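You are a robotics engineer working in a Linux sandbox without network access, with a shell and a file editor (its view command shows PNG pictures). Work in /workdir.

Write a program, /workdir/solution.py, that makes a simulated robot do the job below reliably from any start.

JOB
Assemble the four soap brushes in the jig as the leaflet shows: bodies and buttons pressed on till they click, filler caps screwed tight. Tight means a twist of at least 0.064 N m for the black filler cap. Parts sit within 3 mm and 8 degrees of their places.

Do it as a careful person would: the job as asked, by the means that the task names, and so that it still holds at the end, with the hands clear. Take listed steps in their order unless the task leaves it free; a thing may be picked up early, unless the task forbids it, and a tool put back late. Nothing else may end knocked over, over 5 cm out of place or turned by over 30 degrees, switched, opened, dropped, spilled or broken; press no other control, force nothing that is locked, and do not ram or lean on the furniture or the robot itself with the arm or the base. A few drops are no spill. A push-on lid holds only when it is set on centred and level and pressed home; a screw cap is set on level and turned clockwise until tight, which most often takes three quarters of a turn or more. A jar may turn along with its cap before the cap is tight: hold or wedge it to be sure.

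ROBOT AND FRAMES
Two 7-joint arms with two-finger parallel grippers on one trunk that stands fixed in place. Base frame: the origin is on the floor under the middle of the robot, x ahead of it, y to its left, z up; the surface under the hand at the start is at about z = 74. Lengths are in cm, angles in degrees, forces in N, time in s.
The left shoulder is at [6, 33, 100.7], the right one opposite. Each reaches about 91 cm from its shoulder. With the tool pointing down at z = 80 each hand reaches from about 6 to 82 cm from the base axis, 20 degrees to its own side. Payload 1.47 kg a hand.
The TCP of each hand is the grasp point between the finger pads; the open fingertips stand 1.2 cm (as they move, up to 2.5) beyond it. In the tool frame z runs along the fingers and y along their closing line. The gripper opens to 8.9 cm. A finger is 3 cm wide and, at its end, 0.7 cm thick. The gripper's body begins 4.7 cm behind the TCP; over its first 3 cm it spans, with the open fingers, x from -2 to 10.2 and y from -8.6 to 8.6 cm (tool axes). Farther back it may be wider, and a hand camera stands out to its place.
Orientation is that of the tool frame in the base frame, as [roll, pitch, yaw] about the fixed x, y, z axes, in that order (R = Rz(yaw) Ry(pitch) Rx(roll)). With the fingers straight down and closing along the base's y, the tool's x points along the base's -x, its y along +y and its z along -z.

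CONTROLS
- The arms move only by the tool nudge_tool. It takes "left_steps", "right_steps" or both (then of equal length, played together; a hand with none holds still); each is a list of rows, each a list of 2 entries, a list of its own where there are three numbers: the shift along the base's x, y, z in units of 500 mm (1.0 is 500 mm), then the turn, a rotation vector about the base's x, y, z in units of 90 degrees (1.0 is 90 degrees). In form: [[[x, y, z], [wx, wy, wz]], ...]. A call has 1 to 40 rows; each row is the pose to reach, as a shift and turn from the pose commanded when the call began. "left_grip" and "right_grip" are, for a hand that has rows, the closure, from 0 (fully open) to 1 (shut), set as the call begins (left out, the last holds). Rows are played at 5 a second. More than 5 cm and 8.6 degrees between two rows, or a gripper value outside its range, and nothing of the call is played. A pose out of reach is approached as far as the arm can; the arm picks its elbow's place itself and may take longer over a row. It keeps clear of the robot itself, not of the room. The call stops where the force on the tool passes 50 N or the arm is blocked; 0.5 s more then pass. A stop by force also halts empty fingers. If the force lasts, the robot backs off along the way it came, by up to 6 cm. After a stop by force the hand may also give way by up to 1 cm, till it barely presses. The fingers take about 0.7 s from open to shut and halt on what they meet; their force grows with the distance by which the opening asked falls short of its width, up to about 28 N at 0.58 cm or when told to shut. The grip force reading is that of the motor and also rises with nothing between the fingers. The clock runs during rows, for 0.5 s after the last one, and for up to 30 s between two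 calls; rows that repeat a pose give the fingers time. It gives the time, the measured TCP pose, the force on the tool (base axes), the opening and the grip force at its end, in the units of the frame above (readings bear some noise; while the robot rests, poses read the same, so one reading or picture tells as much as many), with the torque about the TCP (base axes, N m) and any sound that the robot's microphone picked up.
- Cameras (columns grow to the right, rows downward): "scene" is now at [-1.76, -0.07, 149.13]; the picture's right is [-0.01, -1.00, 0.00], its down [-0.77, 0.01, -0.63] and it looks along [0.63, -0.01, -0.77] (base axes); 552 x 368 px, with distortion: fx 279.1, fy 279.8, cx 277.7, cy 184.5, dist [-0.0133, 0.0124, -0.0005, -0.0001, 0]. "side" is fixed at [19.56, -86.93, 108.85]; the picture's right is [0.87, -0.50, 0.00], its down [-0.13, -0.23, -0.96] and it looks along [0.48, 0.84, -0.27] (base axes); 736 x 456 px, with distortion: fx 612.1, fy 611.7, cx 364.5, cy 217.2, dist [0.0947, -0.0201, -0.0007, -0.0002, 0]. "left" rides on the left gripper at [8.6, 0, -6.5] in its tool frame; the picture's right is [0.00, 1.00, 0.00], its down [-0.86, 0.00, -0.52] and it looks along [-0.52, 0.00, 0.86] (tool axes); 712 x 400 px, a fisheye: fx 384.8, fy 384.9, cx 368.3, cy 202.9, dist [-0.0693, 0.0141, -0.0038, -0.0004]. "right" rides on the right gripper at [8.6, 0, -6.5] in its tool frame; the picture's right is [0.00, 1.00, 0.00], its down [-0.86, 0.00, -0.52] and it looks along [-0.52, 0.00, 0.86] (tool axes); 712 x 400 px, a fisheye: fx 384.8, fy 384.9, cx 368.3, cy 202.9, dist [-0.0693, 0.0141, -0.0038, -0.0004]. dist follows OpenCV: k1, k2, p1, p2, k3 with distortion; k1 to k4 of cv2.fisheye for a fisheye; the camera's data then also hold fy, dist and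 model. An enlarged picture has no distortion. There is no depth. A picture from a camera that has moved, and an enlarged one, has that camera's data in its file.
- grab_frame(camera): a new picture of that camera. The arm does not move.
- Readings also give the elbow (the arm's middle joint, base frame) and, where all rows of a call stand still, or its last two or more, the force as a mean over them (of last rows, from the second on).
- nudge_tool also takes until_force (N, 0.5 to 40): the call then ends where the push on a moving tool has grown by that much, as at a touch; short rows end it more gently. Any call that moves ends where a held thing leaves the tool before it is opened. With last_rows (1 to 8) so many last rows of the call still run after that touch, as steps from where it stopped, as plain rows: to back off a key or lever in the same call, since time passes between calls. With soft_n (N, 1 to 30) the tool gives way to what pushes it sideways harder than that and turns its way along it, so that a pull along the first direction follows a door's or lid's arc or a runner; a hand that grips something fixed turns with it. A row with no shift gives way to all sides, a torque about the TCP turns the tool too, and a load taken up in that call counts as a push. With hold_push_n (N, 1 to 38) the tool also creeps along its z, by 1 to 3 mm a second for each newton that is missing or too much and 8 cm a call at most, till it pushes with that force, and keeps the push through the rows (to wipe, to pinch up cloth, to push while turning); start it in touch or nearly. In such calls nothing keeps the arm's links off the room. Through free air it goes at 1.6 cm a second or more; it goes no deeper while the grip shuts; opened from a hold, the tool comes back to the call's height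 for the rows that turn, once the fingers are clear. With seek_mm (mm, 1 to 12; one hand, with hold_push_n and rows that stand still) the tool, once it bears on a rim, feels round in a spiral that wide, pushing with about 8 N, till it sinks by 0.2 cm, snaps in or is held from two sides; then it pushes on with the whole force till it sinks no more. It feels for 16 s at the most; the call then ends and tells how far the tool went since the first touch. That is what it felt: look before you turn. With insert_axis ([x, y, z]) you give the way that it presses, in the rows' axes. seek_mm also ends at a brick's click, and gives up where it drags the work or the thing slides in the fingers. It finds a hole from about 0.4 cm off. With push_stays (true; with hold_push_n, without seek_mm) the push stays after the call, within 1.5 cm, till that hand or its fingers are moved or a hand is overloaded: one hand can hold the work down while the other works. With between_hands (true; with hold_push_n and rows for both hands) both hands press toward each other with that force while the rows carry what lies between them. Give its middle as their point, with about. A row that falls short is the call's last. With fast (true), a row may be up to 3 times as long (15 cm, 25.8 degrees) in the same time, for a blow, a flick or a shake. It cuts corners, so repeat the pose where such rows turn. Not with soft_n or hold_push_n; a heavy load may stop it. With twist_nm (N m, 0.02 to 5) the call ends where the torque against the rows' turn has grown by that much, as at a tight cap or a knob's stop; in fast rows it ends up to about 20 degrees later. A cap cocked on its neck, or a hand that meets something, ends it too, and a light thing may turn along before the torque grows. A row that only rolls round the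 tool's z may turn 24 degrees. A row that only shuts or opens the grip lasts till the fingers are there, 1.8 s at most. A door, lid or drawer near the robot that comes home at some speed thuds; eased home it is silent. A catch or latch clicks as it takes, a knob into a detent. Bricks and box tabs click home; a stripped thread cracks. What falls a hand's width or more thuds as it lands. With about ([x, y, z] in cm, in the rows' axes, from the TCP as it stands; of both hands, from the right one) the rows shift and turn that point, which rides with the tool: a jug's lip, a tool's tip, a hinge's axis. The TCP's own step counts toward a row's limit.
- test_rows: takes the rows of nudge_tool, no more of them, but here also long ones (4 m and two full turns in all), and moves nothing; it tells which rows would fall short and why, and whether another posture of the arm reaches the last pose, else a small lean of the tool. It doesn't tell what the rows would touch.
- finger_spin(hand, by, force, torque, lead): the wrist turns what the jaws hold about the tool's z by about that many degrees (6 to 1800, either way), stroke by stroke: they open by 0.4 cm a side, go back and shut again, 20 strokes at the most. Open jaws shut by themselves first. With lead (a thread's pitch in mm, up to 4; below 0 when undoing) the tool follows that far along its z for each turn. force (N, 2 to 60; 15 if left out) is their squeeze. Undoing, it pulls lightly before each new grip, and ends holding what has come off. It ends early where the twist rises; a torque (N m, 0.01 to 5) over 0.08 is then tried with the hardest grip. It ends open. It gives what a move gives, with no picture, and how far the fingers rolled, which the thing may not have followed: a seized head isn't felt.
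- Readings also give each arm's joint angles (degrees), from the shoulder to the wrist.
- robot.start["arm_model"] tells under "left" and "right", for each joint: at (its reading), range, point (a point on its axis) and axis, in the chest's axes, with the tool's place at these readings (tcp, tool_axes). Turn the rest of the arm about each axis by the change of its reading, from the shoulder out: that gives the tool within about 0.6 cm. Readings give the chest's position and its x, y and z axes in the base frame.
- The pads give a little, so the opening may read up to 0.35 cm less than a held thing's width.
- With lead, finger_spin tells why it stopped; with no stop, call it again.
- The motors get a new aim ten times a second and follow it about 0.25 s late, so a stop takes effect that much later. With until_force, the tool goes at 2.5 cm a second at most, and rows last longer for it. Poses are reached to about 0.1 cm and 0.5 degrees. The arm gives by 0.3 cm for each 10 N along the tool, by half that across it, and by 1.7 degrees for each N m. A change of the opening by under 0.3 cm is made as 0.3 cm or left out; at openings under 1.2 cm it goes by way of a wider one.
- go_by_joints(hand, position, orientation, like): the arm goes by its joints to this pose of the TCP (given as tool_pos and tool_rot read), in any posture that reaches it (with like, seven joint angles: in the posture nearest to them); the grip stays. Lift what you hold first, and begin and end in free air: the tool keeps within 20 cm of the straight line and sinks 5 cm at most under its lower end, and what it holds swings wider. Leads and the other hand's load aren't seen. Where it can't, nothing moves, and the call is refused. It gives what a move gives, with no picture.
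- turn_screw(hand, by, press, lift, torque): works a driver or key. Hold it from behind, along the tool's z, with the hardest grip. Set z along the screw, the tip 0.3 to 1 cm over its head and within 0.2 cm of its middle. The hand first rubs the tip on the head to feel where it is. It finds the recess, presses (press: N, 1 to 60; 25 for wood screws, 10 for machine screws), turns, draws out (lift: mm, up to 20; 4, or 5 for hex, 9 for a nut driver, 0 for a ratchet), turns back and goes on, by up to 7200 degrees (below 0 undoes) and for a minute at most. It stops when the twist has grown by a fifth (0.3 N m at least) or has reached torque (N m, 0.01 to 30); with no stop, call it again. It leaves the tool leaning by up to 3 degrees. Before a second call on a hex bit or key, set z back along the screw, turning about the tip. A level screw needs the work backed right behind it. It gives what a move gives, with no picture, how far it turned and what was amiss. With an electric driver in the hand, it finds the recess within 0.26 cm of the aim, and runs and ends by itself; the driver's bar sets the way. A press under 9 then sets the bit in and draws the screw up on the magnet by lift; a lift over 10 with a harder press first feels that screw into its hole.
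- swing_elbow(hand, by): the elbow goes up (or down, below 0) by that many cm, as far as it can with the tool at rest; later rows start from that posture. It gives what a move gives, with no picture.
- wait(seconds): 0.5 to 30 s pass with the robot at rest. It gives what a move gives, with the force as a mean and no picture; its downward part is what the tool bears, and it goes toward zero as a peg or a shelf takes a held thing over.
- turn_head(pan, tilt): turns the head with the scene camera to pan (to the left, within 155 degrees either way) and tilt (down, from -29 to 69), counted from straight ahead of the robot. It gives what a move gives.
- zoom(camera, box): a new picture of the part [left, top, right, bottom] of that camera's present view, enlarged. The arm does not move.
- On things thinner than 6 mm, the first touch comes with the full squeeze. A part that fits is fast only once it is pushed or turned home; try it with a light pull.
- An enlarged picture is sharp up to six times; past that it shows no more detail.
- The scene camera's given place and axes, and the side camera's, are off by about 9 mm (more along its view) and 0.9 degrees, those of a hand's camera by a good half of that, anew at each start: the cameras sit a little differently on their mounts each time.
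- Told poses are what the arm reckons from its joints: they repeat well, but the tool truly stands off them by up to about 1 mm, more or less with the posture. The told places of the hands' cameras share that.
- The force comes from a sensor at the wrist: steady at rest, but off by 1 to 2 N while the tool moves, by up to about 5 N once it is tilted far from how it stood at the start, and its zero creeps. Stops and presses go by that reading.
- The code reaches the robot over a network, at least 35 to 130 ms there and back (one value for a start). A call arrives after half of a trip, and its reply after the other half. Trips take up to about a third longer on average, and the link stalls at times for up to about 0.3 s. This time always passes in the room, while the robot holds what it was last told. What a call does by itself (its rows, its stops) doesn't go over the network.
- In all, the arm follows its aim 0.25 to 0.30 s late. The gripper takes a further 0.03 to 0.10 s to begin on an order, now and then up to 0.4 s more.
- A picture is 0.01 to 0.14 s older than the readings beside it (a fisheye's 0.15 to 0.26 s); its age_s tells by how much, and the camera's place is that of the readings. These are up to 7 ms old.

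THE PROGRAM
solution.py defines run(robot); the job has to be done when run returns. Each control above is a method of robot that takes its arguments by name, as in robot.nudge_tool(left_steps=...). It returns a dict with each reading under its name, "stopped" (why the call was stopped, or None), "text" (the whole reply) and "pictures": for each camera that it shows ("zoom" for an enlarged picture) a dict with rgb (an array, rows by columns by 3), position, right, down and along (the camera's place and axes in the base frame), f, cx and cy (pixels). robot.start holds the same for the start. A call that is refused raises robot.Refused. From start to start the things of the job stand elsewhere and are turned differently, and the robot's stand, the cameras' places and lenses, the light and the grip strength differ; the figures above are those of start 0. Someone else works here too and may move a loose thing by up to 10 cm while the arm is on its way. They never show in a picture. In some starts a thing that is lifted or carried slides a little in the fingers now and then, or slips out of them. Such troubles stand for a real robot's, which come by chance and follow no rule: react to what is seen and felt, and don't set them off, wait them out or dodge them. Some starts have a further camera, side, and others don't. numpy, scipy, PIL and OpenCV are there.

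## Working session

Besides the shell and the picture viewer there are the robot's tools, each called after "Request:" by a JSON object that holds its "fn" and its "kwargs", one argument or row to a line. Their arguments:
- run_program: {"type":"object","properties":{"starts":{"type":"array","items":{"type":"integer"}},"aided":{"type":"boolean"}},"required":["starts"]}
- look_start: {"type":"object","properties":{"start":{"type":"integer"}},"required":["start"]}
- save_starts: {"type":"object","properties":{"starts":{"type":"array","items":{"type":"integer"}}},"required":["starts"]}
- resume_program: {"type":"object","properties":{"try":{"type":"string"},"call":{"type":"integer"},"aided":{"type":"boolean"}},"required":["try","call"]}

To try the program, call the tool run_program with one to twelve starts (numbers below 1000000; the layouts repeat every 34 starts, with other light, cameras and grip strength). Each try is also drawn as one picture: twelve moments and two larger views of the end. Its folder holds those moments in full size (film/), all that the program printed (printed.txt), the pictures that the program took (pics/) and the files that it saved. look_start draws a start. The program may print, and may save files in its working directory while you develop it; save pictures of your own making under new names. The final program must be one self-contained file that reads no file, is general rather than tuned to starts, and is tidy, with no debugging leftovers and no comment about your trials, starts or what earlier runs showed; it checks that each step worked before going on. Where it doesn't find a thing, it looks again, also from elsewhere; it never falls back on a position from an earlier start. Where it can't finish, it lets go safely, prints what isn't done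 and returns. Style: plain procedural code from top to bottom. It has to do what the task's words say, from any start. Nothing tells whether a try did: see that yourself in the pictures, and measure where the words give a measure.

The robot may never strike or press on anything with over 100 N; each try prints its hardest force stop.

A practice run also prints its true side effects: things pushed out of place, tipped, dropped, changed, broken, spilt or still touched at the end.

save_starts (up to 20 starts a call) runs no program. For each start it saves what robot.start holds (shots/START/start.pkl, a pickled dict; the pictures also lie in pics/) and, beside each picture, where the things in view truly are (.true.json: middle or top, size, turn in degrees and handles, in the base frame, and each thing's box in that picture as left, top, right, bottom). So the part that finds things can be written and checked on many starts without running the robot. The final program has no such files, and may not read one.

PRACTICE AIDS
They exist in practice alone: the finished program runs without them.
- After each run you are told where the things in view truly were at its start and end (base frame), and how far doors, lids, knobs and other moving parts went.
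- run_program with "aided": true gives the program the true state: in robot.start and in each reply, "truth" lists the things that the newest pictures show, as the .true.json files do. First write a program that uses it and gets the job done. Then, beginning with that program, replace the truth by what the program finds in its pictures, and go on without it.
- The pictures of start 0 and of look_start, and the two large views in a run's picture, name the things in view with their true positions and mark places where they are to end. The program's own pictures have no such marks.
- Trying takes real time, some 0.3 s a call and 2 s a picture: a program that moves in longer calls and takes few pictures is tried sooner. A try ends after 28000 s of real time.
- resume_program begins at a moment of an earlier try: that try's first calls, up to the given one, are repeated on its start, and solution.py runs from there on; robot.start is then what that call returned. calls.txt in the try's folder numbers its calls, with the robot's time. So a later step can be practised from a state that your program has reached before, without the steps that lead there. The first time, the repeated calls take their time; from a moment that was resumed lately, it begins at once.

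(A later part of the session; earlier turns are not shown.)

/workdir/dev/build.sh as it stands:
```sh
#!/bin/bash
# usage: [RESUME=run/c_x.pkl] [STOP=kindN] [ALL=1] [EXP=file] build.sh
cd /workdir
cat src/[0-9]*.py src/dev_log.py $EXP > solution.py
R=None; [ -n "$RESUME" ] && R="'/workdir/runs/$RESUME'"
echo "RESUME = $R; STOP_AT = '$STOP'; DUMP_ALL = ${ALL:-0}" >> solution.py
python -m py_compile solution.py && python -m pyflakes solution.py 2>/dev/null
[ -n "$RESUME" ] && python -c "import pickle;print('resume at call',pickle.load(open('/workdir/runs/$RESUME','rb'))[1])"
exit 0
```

```bash
cd /workdir && cat src/45_stock.py src/50_plan.py
```

```text
# ---------------------------------------------------------------- finding the loose parts

SEEN_HEIGHT = {"pad": 2.0, "body": 1.5, "plunger": 2.0, "button": 0.8, "cap": 0.75}
LOOKS = {"pad": (2.8, 18), "body": (8.8, 26), "plunger": (1.5, 17), "button": (1.5, 17), "cap": (1.5, 17)}


def new_part(kind, colour, place, yaw=0.0, score=1.0):
    """A part that is thought to stand upright with its middle over a place."""
    pose = pose_of([*place[:2], height_at(state["ground"], place)], state["bench"][:3, :3] @ turn("z", yaw))
    return {"kind": kind, "colour": colour, "pose": pose @ pose_of([-MIDDLE[kind][0], 0, 0]), "score": score,
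            "measured": False, "placed": False, "failed": [], "relays": 0, "presses": 0}


def alike(part, others):
    return [other for other in others if (other["kind"], other["colour"]) == (part["kind"], part["colour"])]


def near_any(part, others):
    return any(np.linalg.norm(middle_of(part) - middle_of(other)) < 1.7 for other in alike(part, others))


def covered(view, frame, corner, cell, shape, blocks):
    """Where the blocks hide a level grid from a camera."""
    mask, eye = np.zeros(shape, np.uint8), carried(inverse(frame), view["pose"][:3, 3])
    for block in blocks:
        rays = carried(inverse(frame), block) - eye
        flat = eye[:2] - rays[:, :2] * eye[2] / rays[:, 2:]
        cv2.fillConvexPoly(mask, cv2.convexHull(np.int32(np.rint((flat - corner) / cell))[:, ::-1].copy()), 1)
    return mask


def peaks(score, least, apart):
    """Cells where a score tops its surroundings, the best first."""
    score, found = score.copy(), []
    while score.max() > least and len(found) < 8:
        row, column = np.unravel_index(score.argmax(), score.shape)
        found.append((float(score.max()), row, column))
        cv2.circle(score, (int(column), int(row)), apart, 0, -1)
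    return found


def blobs(mask, size):
    """How much of a square of this size a mask fills, not counting long lines such as the mat's edge."""
    lines = [cv2.morphologyEx(blur(mask, 1.5), cv2.MORPH_OPEN, np.ones(shape)) for shape in ((1, 55), (55, 1))]
    return cv2.blur(mask - 0.7 * np.maximum(*lines), (size, size))


def spot_parts(view, xs, ys):
    """Loose parts that a picture shows in an area of the bench, with rough poses."""
    cell, bench = 0.1, state["bench"]
    frame = bench @ pose_of([0, 0, -0.5])
    grid = floor_grid(frame, xs, ys, 0, cell)
    image = from_above(view, grid)

    def hidden(blocks, margin):
        mask = covered(view, frame, np.array([xs[0], ys[0]]), cell, grid.shape[:2], blocks)
        return cv2.dilate(mask, np.ones((margin, margin), np.uint8)) > 0

    def sighting(kind, colour, score, row, column, yaw=0.0):
        eye, place = view["pose"][:3, 3], grid[int(row), int(column)]
        for _ in range(2):
            place = eye + (place - eye) * (height_at(state["ground"], place) + SEEN_HEIGHT[kind] - eye[2]) / (place - eye)[2]
        return new_part(kind, colour, place, yaw, score)

    done = [block for part in state["parts"] if part["placed"] for block in blocks_of(part)]
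    tags = [carried(bench, box_corners((-4.3, -3.1), (y - 1.5, y + 1.5), (0,))) for y in STATION_Y]
    free = ~hidden(done + tags + [carried(bench, block) for block in BINS + LEAFLET[:1]], 9) & (image.sum(-1) > 0)
    found, coloured = [], np.zeros(free.shape, np.uint8)
    for colour in BRUSH_COLOURS:
        mask = cv2.morphologyEx(np.uint8(colour_mask(image, colour) * free > 0.5), cv2.MORPH_OPEN, np.ones((5, 5)))
        for contour in cv2.findContours(mask, cv2.RETR_EXTERNAL, cv2.CHAIN_APPROX_SIMPLE)[0]:
            (column, row), sides, angle = cv2.minAreaRect(contour)
            area, length = cv2.contourArea(contour) * cell ** 2, max(sides) * cell
            if area > 2.5:
                kind = "body" if length > 9 else "pad"
                yaw = 90 - angle if sides[0] > sides[1] else -angle
                found.append(sighting(kind, colour, min(area / 10, 1), row, column, yaw))
                cv2.drawContours(coloured, [contour], 0, 1, -1)
    orange = colour_mask(image, "orange") * free
    found += [sighting("button", "orange", *peak) for peak in peaks(cv2.blur(orange, (17, 17)), 0.4, 19)]

    jig = hidden([carried(bench, block) for block in [PLATE] + FENCES + CRADLES], 7)
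    mat = hidden([carried(bench, MAT)], 1) & free & ~jig
    plain = np.where(jig[..., None] | ~free[..., None], np.median(image[mat], axis=0) if mat.any() else 0, image)
    backdrop = cv2.medianBlur(np.uint8(np.clip(plain, 0, 255)), 71).astype(np.float32)
    free &= ~jig & ~hidden([block for part in found for block in blocks_of(part)], 7) & (coloured == 0)
    dark = ramp(image[..., 0] / (backdrop[..., 0] + 1), 0.8, 0.62) * free
    dark *= ramp(image[..., 0] / (image[..., 2] + 6), 1.45, 1.2)
    dark *= 1 - 0.4 * hidden([carried(bench, block) for block in HOLDERS], 1)
    found += [sighting("cap", "black", *peak) for peak in peaks(blobs(dark, 19), 0.4, 19)]
    bright = ramp(image.min(-1) / (cv2.dilate(backdrop.min(-1), np.ones((41, 41))) + 1), 1.05, 1.45) * free
    found += [sighting("plunger", "white", *peak) for peak in peaks(blobs(bright, 9), 0.2, 22)]
    return found


def settled(part, pose):
    """A measured pose, made exactly level and set on the ground if it nearly is."""
    kind, lean = part["kind"], angle_between(pose[:3, 2], UP)
    excess = lean - 90 * round(lean / 90)
    if abs(excess) > {"body": 1.5, "pad": 4}.get(kind, 7):
        return pose
    middle, rotation = carried(pose, MIDDLE[kind]), turn(unit(np.cross(UP, pose[:3, 2])), -excess) @ pose[:3, :3]
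    pose = pose_of(middle - rotation @ MIDDLE[kind], rotation)
    gap = carried(pose, np.vstack(BLOCKS[kind]))[:, 2].min() - height_at(state["ground"], middle)
    return shifted(pose, -gap * UP) if abs(gap) < 0.4 else pose


def locate(part, slack=1.7):
    """Measures a part within slack of its rough place, from two or three sides. Returns whether it is there."""
    (radius, distance), place = LOOKS[part["kind"]], middle_of(part)
    part["measured"], hand, views = False, nearer_hand(place), []
    for _ in range(3):
        view = look(hand, place, radius + slack, distance + slack - 1.7, views)
        views += [view] if view else []
        if view and len(views) > 1:
            pose, share = fit_loose(views, part, slack)
            log("locate", part["kind"], part["colour"], hand, place, slack, "->", desc(pose), "share", share, versus(part, pose))
            if share <= 0.6 or DUMP_ALL: dump(part["kind"], views=views, part=part, slack=slack)  # DEV
            if share > 0.6:
                part.update(pose=settled(part, pose), measured=True)
                return slack < 2 or locate(part)
    return False


def examine(sightings):
    """Takes new sightings into the list of parts, looks closely at what is unsure and strikes off what isn't there."""
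    for sighting in sorted(sightings, key=lambda part: -part["score"]):
        if not near_any(sighting, state["parts"]):
            state["parts"].append(sighting)
    unsure = [part for part in state["parts"] if not part["measured"]]
    for part in sorted(unsure, key=lambda part: (-min(part["score"], 0.7), -middle_of(part)[1])):
        known = [other for other in alike(part, state["parts"]) if other["measured"]]
        if len(known) >= (4 if part["kind"] in ROUND else 1) or not locate(part):
            state["parts"] = [other for other in state["parts"] if other is not part]


def survey():
    """Brings the list of loose parts up to date with the head's pictures."""
    if state["busy"]:
        park(state["busy"])
    sightings = []
    for xs, ys in (((-32, 26), (-56, 4)), ((-32, 26), (-4, 46))):
        view = take("scene", carried(state["bench"], box_corners(xs, ys, (FLOOR_Z, 1))))
        sightings += spot_parts(view, xs, ys)
        dump("survey", views=[view], xs=xs, ys=ys)  # DEV
    log("survey", [(kind, sum(part["kind"] == kind for part in sightings)) for kind in KINDS])
    for part in state["parts"]:
        if not part["placed"] and not near_any(part, sightings):
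            part.update(measured=False, score=2.0)
    examine(sightings)


def loose(kind, colour):
    return [part for part in state["parts"]
            if (part["kind"], part["colour"]) == (kind, colour) and part["measured"] and not part["placed"]]


def search(kind, colour):
    """Looks for a missing part with the head, then closely where parts were lost, then all over the bench."""
    survey()
    for lost in alike({"kind": kind, "colour": colour}, state["lost"])[::-1]:
        guess = new_part(kind, colour, middle_of(lost))
        if not loose(kind, colour) and locate(guess, 6):
            state["parts"].append(guess)
    for y in (-28, -46, -10, 8, 26, 40):
        for x in (10, -8, -26):
            place = carried(state["bench"], [x, y, MAT_Z])
            view = None if loose(kind, colour) else look(nearer_hand(place), place, 15, 32)
            if view:
                examine(spot_parts(view, (x - 11, x + 11), (y - 11, y + 11)))


# ---------------------------------------------------------------- choosing how to hold a part
# A hold is a pose of the tool in a part's frame. A grip names the point that is held, the hand's
# spin about the part, the width there, and how much worse than the best grip it is.

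GRIPS = {
    "pad": [((0, 0, 1.85), 0, 3.0, 0.0), ((0, 0, 1.85), 90, 4.6, 0.5)],
    "body": [((x, 0, 1.2), spin, width, cost) for x, width, cost in ((0, 3.4, 0.0), (4.8, 2.7, 1.5), (10.6, 3.0, 2.5))
             for spin in (0, 180)],
    "plunger": [((0, 0, 1.8), 0, 1.2, 0.0), ((0, 0, 1.2), 0, 1.2, 0.7)],
    "button": [((0, 0, 0.65), 0, 2.2, 0.0), ((0, 0, 0.4), 0, 2.2, 2.0), ((0, 0, 0.9), 0, 2.2, 2.0)],
    "cap": [((0, 0, 0.7), 0, 2.17, 0.0), ((0, 0, 0.4), 0, 2.17, 2.0), ((0, 0, 1.0), 0, 2.17, 2.0)],
}
SPINS = {kind: np.array([pose_of(rotation=turn("z", spin)) for spin in range(0, 360, step)])
         for kind, step in zip(KINDS, (180, 360, 15, 15, 15))}
SEATS = {"pad": (0, 0, 0), "body": (0, 0, 2.2), "plunger": (0, 0, 2.6), "button": (0, 0, 4.15), "cap": (NECK_X, 0, 4.2)}
FINGER_GAP = 0.9
STROKE = 90


def seat_of(hand, kind, station):
    """Where a part belongs, in one hand's reckoning."""
    return state["jig"][hand] @ pose_of(np.add(SEATS[kind], [0, STATION_Y[station], 0]))


def holds_of(kind):
    """All holds on a kind of part, with the points and widths that they grip and how insecure they are."""
    tilts = range(-20, 56, 5) if kind == "body" else [*range(-180, -60, 10), *range(-60, 60, 5), *range(60, 180, 10)]
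    holds = []
    for point, spin, width, cost in GRIPS[kind]:
        for rotation in (tool_rotation(spin, tilt) for tilt in tilts):
            for across in (0, -0.6, 0.6, -0.9, 0.9, -1.2, 1.2):
                for depth in (0.15, 0.3, 0.42, 0.6):
                    insecurity = cost + 0.35 * abs(across) + 2.5 * ramp(min(depth, 1.5 - abs(across)), 0.65, 0.1) ** 2
                    hold = pose_of(point - rotation @ [across, 0, fingertip(width) - depth], rotation)
                    holds.append((hold, point, width, insecurity))
    return [np.array(column, float) for column in zip(*holds)]


def pose_costs(hand, poses, widths, maps, own_map, gap=FINGER_GAP):
    """How awkward and cramped poses are; one row for each hold. The hand must also clear the part itself."""
    costs = strain(hand, poses)
    for width in set(widths):
        for index in np.array_split(np.argwhere(np.isfinite(costs) & (widths == width)[:, None]), 8):
            index = tuple(index.T)
            fingers = carried(poses[index], finger_points(width, width + gap))
            room = [np.min(fingers[..., 2] - height_at(heights, fingers), axis=-1) for heights in maps]
            blocked = (room[0] < 0.14) | (clearance(poses[index], hand_points(width + gap), own_map) < 0.3)
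            costs[index] += np.where(blocked, np.inf, 1.5 * (room[1] < 0.1) + 0.5 * (room[2] < 0.1))
    return costs


def pick_options(hand, part, holds, widths):
    """For each hold, the best pose to take a part with, its cost and the opening to come with.

    Poses like failed ones cost more. A pad that is hard to get at may be taken askew: the fingers turn it.
    """
    maps, own_map, poses, costs, gaps = obstacles(part), obstacles()[1], [], [], []
    for skew in (0, 14, -14, 28, -28) if part["kind"] == "pad" else (0,):
        gap = FINGER_GAP + abs(skew) * 0.075
        poses.append(part["pose"] @ pose_of(rotation=turn("z", skew)) @ SPINS[part["kind"]] @ holds[:, None])
        costs.append(pose_costs(hand, poses[-1], widths, maps, own_map, gap) + (skew != 0) + abs(skew) / 10)
        gaps += [gap] * len(SPINS[part["kind"]])
    poses, costs = np.concatenate(poses, axis=1), np.concatenate(costs, axis=1)
    for failed_hand, failed in part["failed"]:
        costs += 3 * (failed_hand == hand) * ramp(np.sum(poses[..., :3, :3] * failed[:3, :3], axis=(-1, -2)), 2.5, 3)
    best = costs.argmin(1)
    return poses[np.arange(len(holds)), best], costs.min(1), widths + np.array(gaps)[best]


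def seat_options(hand, part, seat, holds, widths):
    """For each hold, the best spin of a part on its seat and its cost. A cap needs room for a stroke."""
    kind, maps = part["kind"], obstacles(part)
    poses = shifted(seat, UP * (0.6 if kind == "plunger" else 0)) @ SPINS[kind] @ holds[:, None]
    costs = pose_costs(hand, poses, widths, maps, maps[1])
    if kind == "cap":
        costs = np.mean([np.roll(costs, step, 1) for step in range(STROKE // 15 + 1)], axis=0)
    return SPINS[kind][costs.argmin(1)], costs.min(1)


def lean_cost(kind, lean):
    """The cost of letting a part go at a lean: it should fall upright, else on its side, else on its head."""
    safe = {"pad": 22, "body": 6, "plunger": 11}.get(kind, 31)
    return np.min([np.where(np.abs(lean - rest) <= limit, cost + np.abs(lean - rest) / 8, np.inf)
                   for rest, limit, cost in ((0, safe, 0), (90, 17, 10), (180, 6, 30))], axis=0)


def resting_options(kind, holds, widths):
    """For each hold, the tool's best tilt for setting the part down, how far it then drops, and the cost."""
    tilts, drops, costs = np.arange(-30, 56, 5), [], []
    for tilt in tilts:
        poses = pose_of(rotation=tool_rotation(0, tilt)) @ inverse(holds)
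        lowest = carried(poses, np.vstack(BLOCKS[kind]))[..., 2].min(1)
        tips = -fingertip(widths) * np.cos(np.radians(tilt)) - 1.5 * abs(np.sin(np.radians(tilt)))
        drops.append(np.maximum(lowest + 0.15 - tips, 0))
        costs.append(np.where(drops[-1] > 0.45, np.inf, 8 * drops[-1] + (tilt / (25 if tilt < 0 else 40)) ** 2)
                     + lean_cost(kind, angle_between(poses[:, :3, 2], UP)))
    best = np.argmin(costs, axis=0)
    return tilts[best], np.array(drops)[best, np.arange(len(holds))], np.min(costs, axis=0)


def resting_place(hand, part, hold, width, seat_costs):
    """A free place on the table that suits this hand and the one that takes the part on. Gives pose and cost."""
    kind, bench = part["kind"], state["bench"]
    (tilt,), (drop,), (cost,) = resting_options(kind, hold[None], np.array([width]))
    corners = np.vstack(BLOCKS[kind] + [MIDDLE[kind]])
    spots = floor_grid(bench, (-25, -11), (-24, 25), FLOOR_Z + drop, 4).reshape(-1, 1, 3)
    poses = np.array([pose_of(rotation=tool_rotation(yaw, tilt)) for yaw in range(0, 360, 15)]) @ inverse(hold)
    placed = carried(poses, corners)
    poses = np.tile(poses, (len(spots), 1, 1, 1))
    poses[..., :3, 3] += spots - np.column_stack([placed[:, -1, :2], placed[..., 2].min(1)])
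    maps = obstacles(part)
    costs = cost + pose_costs(hand, poses @ hold, np.full(len(spots), width), maps, maps[2])
    crowded = cv2.dilate(maps[2], np.ones((31, 31)))
    costs += np.where(height_at(crowded, carried(poses, corners)).max(-1) > spots[..., 2] + 0.1, np.inf, 0)
    if angle_between(poses[0, 0, :3, 2], UP) > 45:
        costs += (wrap(heading(poses[..., :3, 2]) - heading(spots - SHOULDER[hand])) / 90) ** 2
    elif kind == "body":
        costs += (wrap(heading(poses[..., :3, 0]) - heading(bench[:3, 0])) / 80) ** 2
    upright = np.array([pose_of(spot + 3 * UP, tool_rotation(0)) for spot in spots[:, 0]])
    costs += np.min([seat_costs[other] + strain(other, upright) for other in HANDS], axis=0)[:, None]
    return poses[np.unravel_index(costs.argmin(), costs.shape)] @ hold, costs.min()


def plan_for(parts, station):
    """The best way to go on with one of these parts: straight to its seat, or first to a resting place."""
    kind, plans, relays, seat_costs = parts[0]["kind"], [], [], {}
    holds, points, widths, insecurity = holds_of(kind)
    resting = resting_options(kind, holds, widths)[2]
    for hand in HANDS:
        seating = seat_options(hand, parts[0], seat_of(hand, kind, station), holds, widths)[1]
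        seat_costs[hand] = np.min(seating + insecurity)
        for part in parts:
            poses, costs, openings = pick_options(hand, part, holds, widths)
            costs += insecurity + 0.4 * (hand != state["busy"])
            for found, onward in ((plans, seating), (relays, resting)):
                best = np.argmin(costs + onward)
                if np.isfinite(costs[best] + onward[best]):
                    found.append({"cost": costs[best] + (seating[best] if found is plans else 2 + 3 * part["relays"]),
                                  "direct": found is plans, "hand": hand, "part": part, "pick": poses[best],
                                  "hold": holds[best], "point": points[best], "width": widths[best],
                                  "opening": openings[best], "seat costs": seat_costs})
    if all(plan["cost"] > 7 for plan in plans):
        for plan in relays:
            plan["cost"] += resting_place(plan["hand"], plan["part"], plan["hold"], plan["width"], seat_costs)[1]
        plans += [plan for plan in relays if np.isfinite(plan["cost"])]
    return min(plans, key=lambda plan: plan["cost"], default=None)
```

```bash
cd /workdir && cat src/60_hands.py src/65_seat.py src/70_run.py src/dev_log.py
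```

```text
# ---------------------------------------------------------------- taking and carrying a part

HOVER = 3.2


def level_axes(pose):
    """Level axes whose x points to the side of the tool's camera."""
    return turn("z", lean_and_yaw(pose)[1])


def lifted(pose, height):
    """A pose raised without the fingers moving along their closing line."""
    return shifted(pose, height * unit(UP - pose[:3, 1] * pose[2, 1]))


def picture_of(hand, *things):
    """An enlarged picture of the given pairs of a model and its pose."""
    points = np.vstack([carried(pose, model["edges"][::5, :3]) for model, pose in things])
    return take(hand, np.vstack([around(point, 1.0) for point in points]))


def tare(hand):
    """Takes the present force and torque as those of a tool that touches nothing."""
    state["zero"] = np.array([reading(hand, "contact_force"), reading(hand, "ft_torque")]) @ tool_pose(hand)[:3, :3]


def load_on(hand):
    """The force and the torque on the tool since it was tared."""
    return np.array([reading(hand, "contact_force"), reading(hand, "ft_torque")]) - state["zero"] @ tool_pose(hand)[:3, :3].T


def holding(plan):
    return abs(reading(plan["hand"], "width") - plan["width"]) < 0.4


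def find_again(part, slack=None):
    """Looks for a part that is not where it was thought to be: first close by, then with the head."""
    part.update(measured=False, placed=False, score=2.0)
    if not (slack and locate(part, slack)):
        state["lost"].append(dict(part))
        survey()


def lose(plan):
    """Goes after a part that has left the fingers."""
    hand, part = plan["hand"], plan["part"]
    log("LOST", part["kind"], tool_pose(hand)[:3, 3], state["reply"]["stopped"], reading(hand, "width"))
    place = carried(tool_pose(hand) @ part["grasp"], MIDDLE[part["kind"]])
    part.update(new_part(part["kind"], part["colour"], place))
    let_go(hand, plan["opening"])
    find_again(part)


def grip(plan):
    """Shuts the fingers on a part, after checking from just above that it is still there. Returns if it is held."""
    hand, part = plan["hand"], plan["part"]
    if travel(hand, lifted(plan["pick"], HOVER), width=plan["opening"] + 1, settle=2):
        log("NO WAY to pick", state["reply"]["stopped"], tool_pose(hand)[:3, 3], reading(hand, "joint angles"))
        part["failed"].append((hand, plan["pick"]))
        return False
    model = model_of(part["kind"], part["colour"])
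    view = picture_of(hand, (model, part["pose"]))
    pose, share = fit_near(view, model, part["pose"], (0.5, 0.5, 0), (0.15, 0.3, 0.02, 0.3, 0.3, 2),
                           level_axes(plan["pick"]))
    log("hover", part["kind"], hand, desc(pose), "moved", pose[:3, 3] - part["pose"][:3, 3], "share", share, versus(part, pose))
    if share < 0.6 or DUMP_ALL: dump("hover", views=[view], part=part, things=[(model, part["pose"])], fits=[pose])  # DEV
    if share < 0.5:
        before = middle_of(part)
        find_again(part)
        if np.linalg.norm(middle_of(part) - before) < 0.3:
            part["failed"].append((hand, plan["pick"]))
        return False
    goal = pose @ inverse(part["pose"]) @ plan["pick"]
    part["failed"].append((hand, goal))
    move(hand, lifted(goal, HOVER - 0.5), width=plan["opening"], settle=1)
    tare(hand)
    blocked = play(hand, between(hand, state["aim"][hand], goal, step=0.5) + [goal], until_force=6)
    log("down", bool(blocked), tool_pose(hand)[:3, 3] - goal[:3, 3], load_on(hand)[0])
    if not blocked or tool_pose(hand)[2, 3] < goal[2, 3] + 0.1:
        grasp = inverse(tool_pose(hand)) @ goal @ inverse(plan["hold"])
        part["grasp"] = shifted(grasp, [0, -carried(grasp, plan["point"])[1], 0])
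        set_width(hand, 0)
        log("shut", reading(hand, "width"), reading(hand, "finger_force"), load_on(hand)[0])
        if holding(plan):
            return True
    log("GRIP FAILED")
    let_go(hand, plan["opening"])
    find_again(part, 1.7)
    return False


def carry(plan, goal):
    """Takes the held part to a pose of the tool. Returns whether it got there."""
    for _ in range(2):
        stopped = holding(plan) and travel(plan["hand"], goal, load=plan["part"], settle=2)
        if stopped: log("CARRY stopped", stopped, tool_pose(plan["hand"])[:3, 3] - goal[:3, 3], reading(plan["hand"], "joint angles"))  # DEV
        if not stopped:
            return holding(plan)
    return False


def push(hand, force, lowest):
    """Goes down till it pushes with a force, hears a click or is at the lowest height.

    A light push gives way sideways; a firm one keeps its line, although the arm bends under it.
    """
    line, steady, state["clicked"] = tool_pose(hand)[:2, 3], 0, False
    for _ in range(40):
        felt, place = load_on(hand)[0], tool_pose(hand)[:3, 3]
        side = 0.012 * felt[:2] * ramp(np.linalg.norm(felt[:2]), 0.5, 1.0) + 0.7 * (force > 10) * (line - place[:2])
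        steady = steady + 1 if felt[2] > force - 1.5 else 0
        log("     push", place, felt, "room", place[2] - lowest, state["clicked"])
        if state["clicked"] or place[2] < lowest + 0.03 or steady > (0 if force > 10 or side @ side < 2e-4 else 3):
            break
        down = min(np.clip((force - felt[2]) / 22, 0, 0.25), place[2] - lowest + 0.05)
        if play(hand, [shifted(state["aim"][hand], [*side, -down])], loaded=True):
            break


def unload(hand):
    """Commands the pose that the arm is bent to, so that it stops pushing."""
    play(hand, [pose_of(tool_pose(hand)[:3, 3], state["aim"][hand][:3, :3])], loaded=True)


def let_go(hand, opening):
    """Takes the load off, opens the fingers and lifts them clear."""
    unload(hand)
    set_width(hand, opening)
    move(hand, lifted(state["aim"][hand], HOVER), step=1.5, settle=2)


def set_down(plan):
    """Puts the held part on a free place of the table and measures how it has come to lie."""
    hand, part = plan["hand"], plan["part"]
    goal, cost = resting_place(hand, part, inverse(part["grasp"]), plan["width"], plan["seat costs"])
    log("SET DOWN", desc(goal @ part["grasp"]), cost)
    if not (np.isfinite(cost) and carry(plan, shifted(goal, 0.6 * UP))):
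        goal = plan["pick"]
        carry(plan, shifted(goal, 0.6 * UP))
    if not holding(plan):
        return lose(plan)
    tare(hand)
    push(hand, 3, goal[2, 3] - 0.1)
    part.update(pose=tool_pose(hand) @ part["grasp"], relays=part["relays"] + 1, failed=[])
    let_go(hand, plan["width"] + 2.5)
    find_again(part, 3)


# ---------------------------------------------------------------- putting a part on its seat
# Heights above the seat: a part clears the jig at ENTRY, and below CAUGHT it cannot be resting on a rim.

ENTRY = {"pad": 1.35, "body": 1.4, "plunger": 1.9, "button": 1.2, "cap": 1.1}
CAUGHT = {"pad": 0.3, "body": 0.25, "plunger": 1.42, "button": 0.45, "cap": 0.72}
PECKS = [(0, 0), (0.16, 0), (-0.16, 0), (0, 0.14), (0, -0.14), (0.32, 0), (-0.32, 0)]
PITCH = 0.3
TIGHT = 0.095


def support_of(kind, station):
    """The kind and the model of what a part is set on."""
    colour = state["colours"][station]
    if kind == "body":
        return "pad", model_of("pad", colour)
    if kind == "button":
        return "plunger", model_of("plunger", "white", above=1.7)
    return "body", model_of("body", colour, xs=(-9, 4) if kind == "plunger" else (7.5, 99), above=1.5)


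def sight_seat(plan, station):
    """Looks at the held part and its seat together. Corrects the grasp and returns the seat, or None."""
    hand, part, kind = plan["hand"], plan["part"], plan["part"]["kind"]
    seat = seat_of(hand, kind, station)
    spin = seat_options(hand, part, seat, plan["hold"][None], np.array([plan["width"]]))[0][0]
    goal = seat @ spin @ inverse(part["grasp"])
    axes = level_axes(goal)
    side = np.sign((SHOULDER[hand] - goal[:3, 3]) @ axes[:, 1])
    if not carry(plan, shifted(goal, axes @ ([-2, 5.5 * side, 4.2] if kind == "body" else [-4, 0, 3.0]))):
        return None
    tool = tool_pose(hand)
    things = [(model_of(kind, part["colour"]), tool @ part["grasp"])]
    if kind != "pad":
        below, support = support_of(kind, station)
        things.append((support, seat_of(hand, below, station)))
    view = picture_of(hand, *things)

    pose, share = fit_near(view, *things[0], (0.3, 0, 0.7), (0.07, 0.03, 0.2, 0.5, 5, 0.7), axes, (-16, -8, 0, 8, 16))
    log("in hand", desc(pose), "moved", (pose[:3, 3] - things[0][1][:3, 3]) @ axes, "share", share, versus(part, pose))
    fits = [pose]  # DEV
    if share > 0.35:
        part["grasp"] = inverse(tool) @ pose
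    if kind != "pad":
        pose, share = fit_near(view, *things[1], (0.6, 0.6, 0), (0.3, 0.3, 0.01, 0.1, 0.1, 1), axes)
        log("support", desc(pose), "moved", pose[:3, 3] - things[1][1][:3, 3], "share", share, versus({"kind": below}, pose))
        fits.append(pose)  # DEV
        if share > 0.4:
            seat = pose_of(carried(pose @ inverse(things[1][1]), seat[:3, 3]), seat[:3, :3])
    dump("seat", views=[view], part=part, things=things, fits=fits, axes=axes)  # DEV
    return seat @ spin


def set_on(plan, station):
    """Lowers the held part till its seat has caught it, trying places close by. Returns the seat, or None."""
    hand, part, kind = plan["hand"], plan["part"], plan["part"]["kind"]
    for pecks in (PECKS[:1], PECKS[:5], PECKS):
        seat = sight_seat(plan, station)
        if seat is None:
            return None
        goal = seat @ inverse(part["grasp"])
        for peck in pecks:
            above = shifted(goal, level_axes(goal) @ [*peck, ENTRY[kind]])
            move(hand, shifted(above, UP * max(0, tool_pose(hand)[2, 3] - above[2, 3])), above, step=2, settle=1)
            if not holding(plan):
                return None
            tare(hand)
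            log("  above", truth_of(part))
            push(hand, 4.5, goal[2, 3] + (0.9 if kind == "plunger" else -0.3))
            height = tool_pose(hand)[2, 3] - goal[2, 3]
            log("peck", kind, peck, "height", height, "gave way", (tool_pose(hand)[:3, 3] - above[:3, 3])[:2])
            if height < CAUGHT[kind]:
                return shifted(seat, [*(tool_pose(hand) @ part["grasp"] - seat)[:2, 3], 0])
            move(hand, above)
    return None


def on_seat(part, station):
    """Whether a part's pose has it caught by its seat in a station."""
    kind = part["kind"]
    offset = inverse(seat_of(HANDS[0], kind, station)) @ part["pose"]
    askew = {"pad": abs(wrap(2 * heading(offset[:3, 0]))) / 2, "body": abs(heading(offset[:3, 0]))}.get(kind, 0)
    return (np.linalg.norm(offset[:2, 3]) < 0.55 and -0.5 < offset[2, 3] < CAUGHT[kind] + 0.15
            and angle_between(offset[:3, 2], UP) < 8 and askew < 6)


def check_seat(hand, part, station):
    """Measures a part that has just been let go on its seat, and goes after it if it is not there."""
    kind, expected = part["kind"], part["pose"]
    model = model_of(kind, part["colour"], above=1.7 if kind == "plunger" else -1)
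    for first in (True, False):
        radius, distance = LOOKS[kind]
        view = picture_of(hand, (model, expected)) if first else look(hand, middle_of(part), radius + 1, distance)
        if view:
            part["pose"], share = fit_near(view, model, expected, (0.3, 0.3, 0.7), (0.1, 0.2, 0.5, 3, 3, 3),
                                           level_axes(tool_pose(hand)))
            log("seated?", desc(part["pose"]), "off", part["pose"][:3, 3] - expected[:3, 3], "share", share, versus(part, part["pose"]))
            dump("seated", views=[view], part=part, things=[(model, expected)], fits=[part["pose"]])  # DEV
            if share > 0.5 and on_seat(part, station):
                return
    log("NOT SEATED")
    find_again(part, 3)


def press_home(part, station):
    """Presses a part that is on its seat with the shut fingertips. Returns whether it is then fast."""
    kind = part["kind"]
    top = [0.8, 0, 2.0] if kind == "body" else [0, 0, np.vstack(BLOCKS[kind])[:, 2].max()]
    options = []
    for hand in HANDS:
        seat = seat_of(hand, kind, station)
        point = np.array([*carried(part["pose"], top)[:2], carried(seat, top)[2]])
        for tilt in (0, 10):
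            rotations = [tool_rotation(yaw, tilt) for yaw in range(0, 360, 15)]
            poses = np.array([pose_of(point - rotation[:, 2] * fingertip(0), rotation) for rotation in rotations])
            costs = strain(hand, poses) + tilt + 2 * (hand != state["busy"])
            options.append((costs.min(), hand, poses[costs.argmin()], max(0, part["pose"][2, 3] - seat[2, 3])))
    _, hand, goal, proud = min(options, key=lambda option: option[0])
    part["presses"] += 1
    if travel(hand, shifted(goal, UP * (proud + 1.5)), width=0.25):
        return False
    move(hand, shifted(goal, UP * (proud + 0.4)), settle=1)
    tare(hand)
    for force in (22, 32, 42):
        push(hand, force, goal[2, 3] - 0.5)
        height = tool_pose(hand)[2, 3] - goal[2, 3]
        fast = abs(height) < 0.25 and load_on(hand)[0, 2] > 15 if kind == "plunger" else state["clicked"]
        log("pressed", hand, force, load_on(hand)[0], "height", height, fast, truth_of(part))
        if fast and (kind != "plunger" or height < 0.05):
            break
    unload(hand)
    move(hand, shifted(goal, UP * HOVER), width=3.5, step=1.5, settle=2)
    if not fast:
        check_seat(hand, part, station)
    return fast


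def turned_about(pose, centre, angle):
    return pose_of(centre, turn("z", angle)) @ pose_of(-centre) @ pose


def cap_centre(plan):
    return carried(tool_pose(plan["hand"]), plan["part"]["grasp"][:3, 3])


def twist_on(plan):
    """The torque with which the held cap resists being turned clockwise, in N m."""
    force, torque = load_on(plan["hand"])
    return (torque + np.cross((tool_pose(plan["hand"])[:3, 3] - cap_centre(plan)) / 100, force))[2]


def turn_cap(plan, angle, **options):
    """Turns the held cap clockwise with a light push, following its thread. Returns how far the hand turned."""
    hand, centre = plan["hand"], cap_centre(plan)
    felt, before = load_on(hand)[0], lean_and_yaw(tool_pose(hand))[1]
    shift = np.array([*(0.01 * felt[:2]), np.clip((felt[2] - 3) / 40, -0.2, 0.1) - PITCH * angle / 360])
    play(hand, [shifted(turned_about(state["aim"][hand], centre, -angle * share), shift * share)
                for share in np.linspace(0, 1, int(abs(angle) / 6) + 2)[1:]], loaded=True, **options)
    return wrap(before - lean_and_yaw(tool_pose(hand))[1])


def regrip(plan, angle):
    """Opens the fingers, turns them back round the cap and shuts them again."""
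    hand = plan["hand"]
    unload(hand)
    set_width(hand, plan["width"] + FINGER_GAP)
    play(hand, [shifted(turned_about(state["aim"][hand], cap_centre(plan), angle * share), 0.04 * UP)
                for share in np.linspace(0, 1, int(abs(angle) / 7.5) + 2)[1:]])
    tare(hand)
    set_width(hand, 0)


def screw_on(plan, seat):
    """Screws the held cap on, stroke by stroke. One that jams high up is undone. Returns whether it is tight."""
    turned, swing, careful = 0.0, 0.0, 0
    while turned < 1000 and holding(plan) and twist_on(plan) < TIGHT:
        if swing > STROKE - 3:
            regrip(plan, swing)
            swing = 0.0
        if careful:
            angle, careful = turn_cap(plan, 6), careful - 1
        else:
            angle = turn_cap(plan, min(45, STROKE - swing), twist_nm=0.06)
            careful = 4 if state["reply"]["stopped"] else 0
        turned, swing = turned + max(angle, 2), swing + angle
        log("     turn", turned, cap_centre(plan) - seat[:3, 3], load_on(plan["hand"])[0], "twist %.3f" % twist_on(plan), careful)
    log("screwed", turned, "height", cap_centre(plan)[2] - seat[2, 3], "twist %.3f" % twist_on(plan), truth_of(plan["part"]))
    tight = holding(plan) and twist_on(plan) >= TIGHT
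    if tight and cap_centre(plan)[2] > seat[2, 3] + 0.3:
        while turned > -30:
            if swing < 3:
                regrip(plan, swing - STROKE)
                swing = STROKE
            angle = turn_cap(plan, -min(45, swing))
            turned, swing = turned + min(angle, -2), swing + angle
        return False
    return tight


# ---------------------------------------------------------------- the job

def bring(plan, station):
    """Takes a part to its seat, or to a resting place on the way. Returns whether it is then fast on its seat."""
    hand, part, kind = plan["hand"], plan["part"], plan["part"]["kind"]
    started = kind == "cap" and on_seat(part, station) and part["presses"] < 2
    if not grip(plan):
        return False
    if started:
        seat = pose_of([*part["pose"][:2, 3], seat_of(hand, kind, station)[2, 3]])
    else:
        move(hand, lifted(state["aim"][hand], 1.5), step=1)
        seat = set_on(plan, station) if plan["direct"] else None
    if seat is None:
        (set_down if holding(plan) else lose)(plan)
        return False
    home, fast = (seat @ inverse(part["grasp"]))[2, 3], False
    part["presses"] = part["presses"] + 1 if started else 0
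    if kind == "cap":
        fast = screw_on(plan, seat)
    elif kind != "pad" and plan["point"][0] == 0:
        push(hand, 20, home + (0.6 if kind == "plunger" else -0.3))
        fast = state["clicked"]
    part["pose"] = shifted(seat, UP * max(0, tool_pose(hand)[2, 3] - home))
    let_go(hand, plan["width"] + FINGER_GAP)
    check_seat(hand, part, station)
    return fast


def fit_part(kind, station):
    """Brings one part to its place in a station and makes it fast. Returns whether that worked."""
    colour = ROUND.get(kind, state["colours"][station])
    for _ in range(12):
        if not loose(kind, colour):
            search(kind, colour)
        seated = [part for part in loose(kind, colour) if on_seat(part, station)]
        if seated and kind != "cap" and (seated[0]["presses"] < 2 or kind == "plunger"):
            part, fast = seated[0], kind == "pad" or press_home(seated[0], station)
        else:
            plan = plan_for(seated or loose(kind, colour), station) if loose(kind, colour) else None
            if plan is None:
                log("NO PLAN", kind, station, len(loose(kind, colour)))
                return False
            log("PLAN", kind, station, plan["hand"], "cost", plan["cost"], plan["direct"], middle_of(plan["part"]), "tool", angle_between(plan["pick"][:3, 2], -UP), "point", plan["point"], "in tool", carried(inverse(plan["hold"]), plan["point"]))
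            part, fast = plan["part"], bring(plan, station)
        if fast:
            part.update(placed=True, measured=True, pose=seat_of(HANDS[0], kind, station))
            state["parts"] = [other for other in state["parts"] if other is not part] + [part]
            return True
    return False


def run(robot):
    if not prepare(robot):
        print("Nothing is done: the jig and its labels were not found.")
        return
    stations = list(range(4))
    for kind in KINDS:
        survey()
        for station in list(stations):
            if not fit_part(kind, station):
                print(f"Not done: the {state['colours'][station]} brush, from its {kind} on.")
                stations.remove(station)
    if state["busy"]:
        park(state["busy"])


import pickle, time, traceback, os
np.set_printoptions(precision=2, suppress=True, linewidth=200)
T0 = time.time()
def log(*a):
    with open('log.txt', 'a') as f:
        f.write('%6.1f #%d ' % (state['reply'].get('clock', 0), Spy.calls) + ' '.join(('%.2f' % x) if isinstance(x, (float, np.floating)) else str(x) for x in a) + '\n')
def packed(view):
    v = {k: x for k, x in view.items() if not k.startswith('features')}; w = state['white'][v['camera']]
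    v['image'] = cv2.imencode('.png', np.uint8(np.clip(np.rint(v['image'] / w), 0, 255)))[1]; v['white'] = w
    return v
def dump(name, **kw):
    state['n'] = state.get('n', 0) + 1
    kw['views'] = [packed(v) for v in kw.get('views', [])]
    kw['state'] = {k: state[k] for k in ('bench', 'jig', 'parts', 'mount_error', 'white', 'aim', 'colours') if k in state}
    kw['truth'] = Spy.truth
    pickle.dump(kw, open('d%03d_%s.pkl' % (state['n'], name), 'wb'))
    log('      dump d%03d_%s' % (state['n'], name))
def desc(pose):
    return '%s tilt %.1f dir %.0f yaw %.1f' % (pose[:3, 3], angle_between(pose[:3, 2], UP), heading(pose[:3, 2]), heading(pose[:3, 0]))
TRUE_MID = {'pad': [0, 0, 1.3], 'body': [5.35, 0, 1.4], 'plunger': [0, 0, 1.2], 'button': [0, 0, 0.65], 'cap': [0, 0, 0.7]}
def nearest_truth(kind, point):
    T = [t for t in Spy.truth or [] if t['name'].split()[-1] == kind]
    return min(T, key=lambda t: np.linalg.norm(np.array(t['centre']) - point), default=None)
def versus(part, pose):
    c = carried(pose, TRUE_MID[part['kind']]); t = nearest_truth(part['kind'], c)
    return '' if t is None else '| err %s true tilt %s yaw %s' % (c - t['centre'], t['tilt'], wrap(t['yaw'] + 90))
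def truth_of(part):
    c = carried(part['pose'] if part.get('placed', True) or 'grasp' not in part else tool_pose(state['busy']) @ part['grasp'], TRUE_MID[part['kind']]); t = nearest_truth(part['kind'], c)
    return '' if t is None else '| %s %s tilt %s yaw %s' % (part['kind'], t['centre'], t['tilt'], wrap(t['yaw'] + 90))
class Spy:
    calls = 0; truth = None; pics = 0
    def __init__(self, robot): self.robot = robot; self.start = robot.start; self.Refused = robot.Refused; Spy.truth = robot.start.get('truth')
    def __getattr__(self, name):
        def f(**kw):
            r = getattr(self.robot, name)(**kw); Spy.calls += 1; Spy.pics += name in ('zoom', 'grab_frame')
            Spy.truth = r.get('truth', Spy.truth)
            if r.get('stopped'): log('      STOP', name, r['stopped'][:150])
            if 'heard' in r['text']: log('      HEARD', r['text'][r['text'].index('heard'):][:80].replace('\n', ' '))
            return r
        return f
def checkpoint(name):
    s = {k: v for k, v in state.items() if k not in ('robot', 'ground', 'lowest ground')}
    s['lens'] = {c: dict(v, image=np.zeros(v['image'].shape[:2] + (0,))) for c, v in s['lens'].items()}
    s['reply'] = {k: v for k, v in s['reply'].items() if k != 'pictures'}
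    pickle.dump((s, Spy.calls), open('c_%s.pkl' % name, 'wb')); log('CHECKPOINT', name, 'call', Spy.calls, 'real %.0f' % (time.time() - T0), 'pics', Spy.pics)
_fit_part = fit_part
def fit_part(kind, station):
    checkpoint('%s%d' % (kind, station))
    r = _fit_part(kind, station); log('RESULT', kind, station, r)
    if STOP_AT == '%s%d' % (kind, station): raise SystemExit
    return r
_run = run
def run(robot):
    robot = Spy(robot)
    try:
        if RESUME:
            s, Spy.calls = pickle.load(open(RESUME, 'rb')); state.update(s); state['robot'] = robot
            state['ground'] = height_map([carried(state['bench'], block) for block in (MAT, PLATE)])
            state['lowest ground'] = cv2.erode(state['ground'], np.ones((9, 9)))
            name = RESUME.split('c_')[-1][:-4]
            if 'experiment' in globals(): return experiment()
            for kind in KINDS[KINDS.index(name[:-1]):]:
                if kind != name[:-1]: survey()
                for station in range(int(name[-1]) if kind == name[:-1] else 0, 4):
                    if not fit_part(kind, station): print('failed', kind, station); return
            park(state['busy'])
        else:
            _run(robot)
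    except SystemExit:
        pass
    except Exception:
        log(traceback.format_exc()); print(traceback.format_exc()[-600:])
    log('END real %.0f' % (time.time() - T0), 'pics', Spy.pics)
```

```bash
cd /workdir && dev/build.sh && tail -1 solution.py && df -h . | tail -1 && du -sh runs
```

```text
RESUME = None; STOP_AT = ''; DUMP_ALL = 0
/dev/vda        252G  2.8G   79G   4% /
1.3G	runs
```

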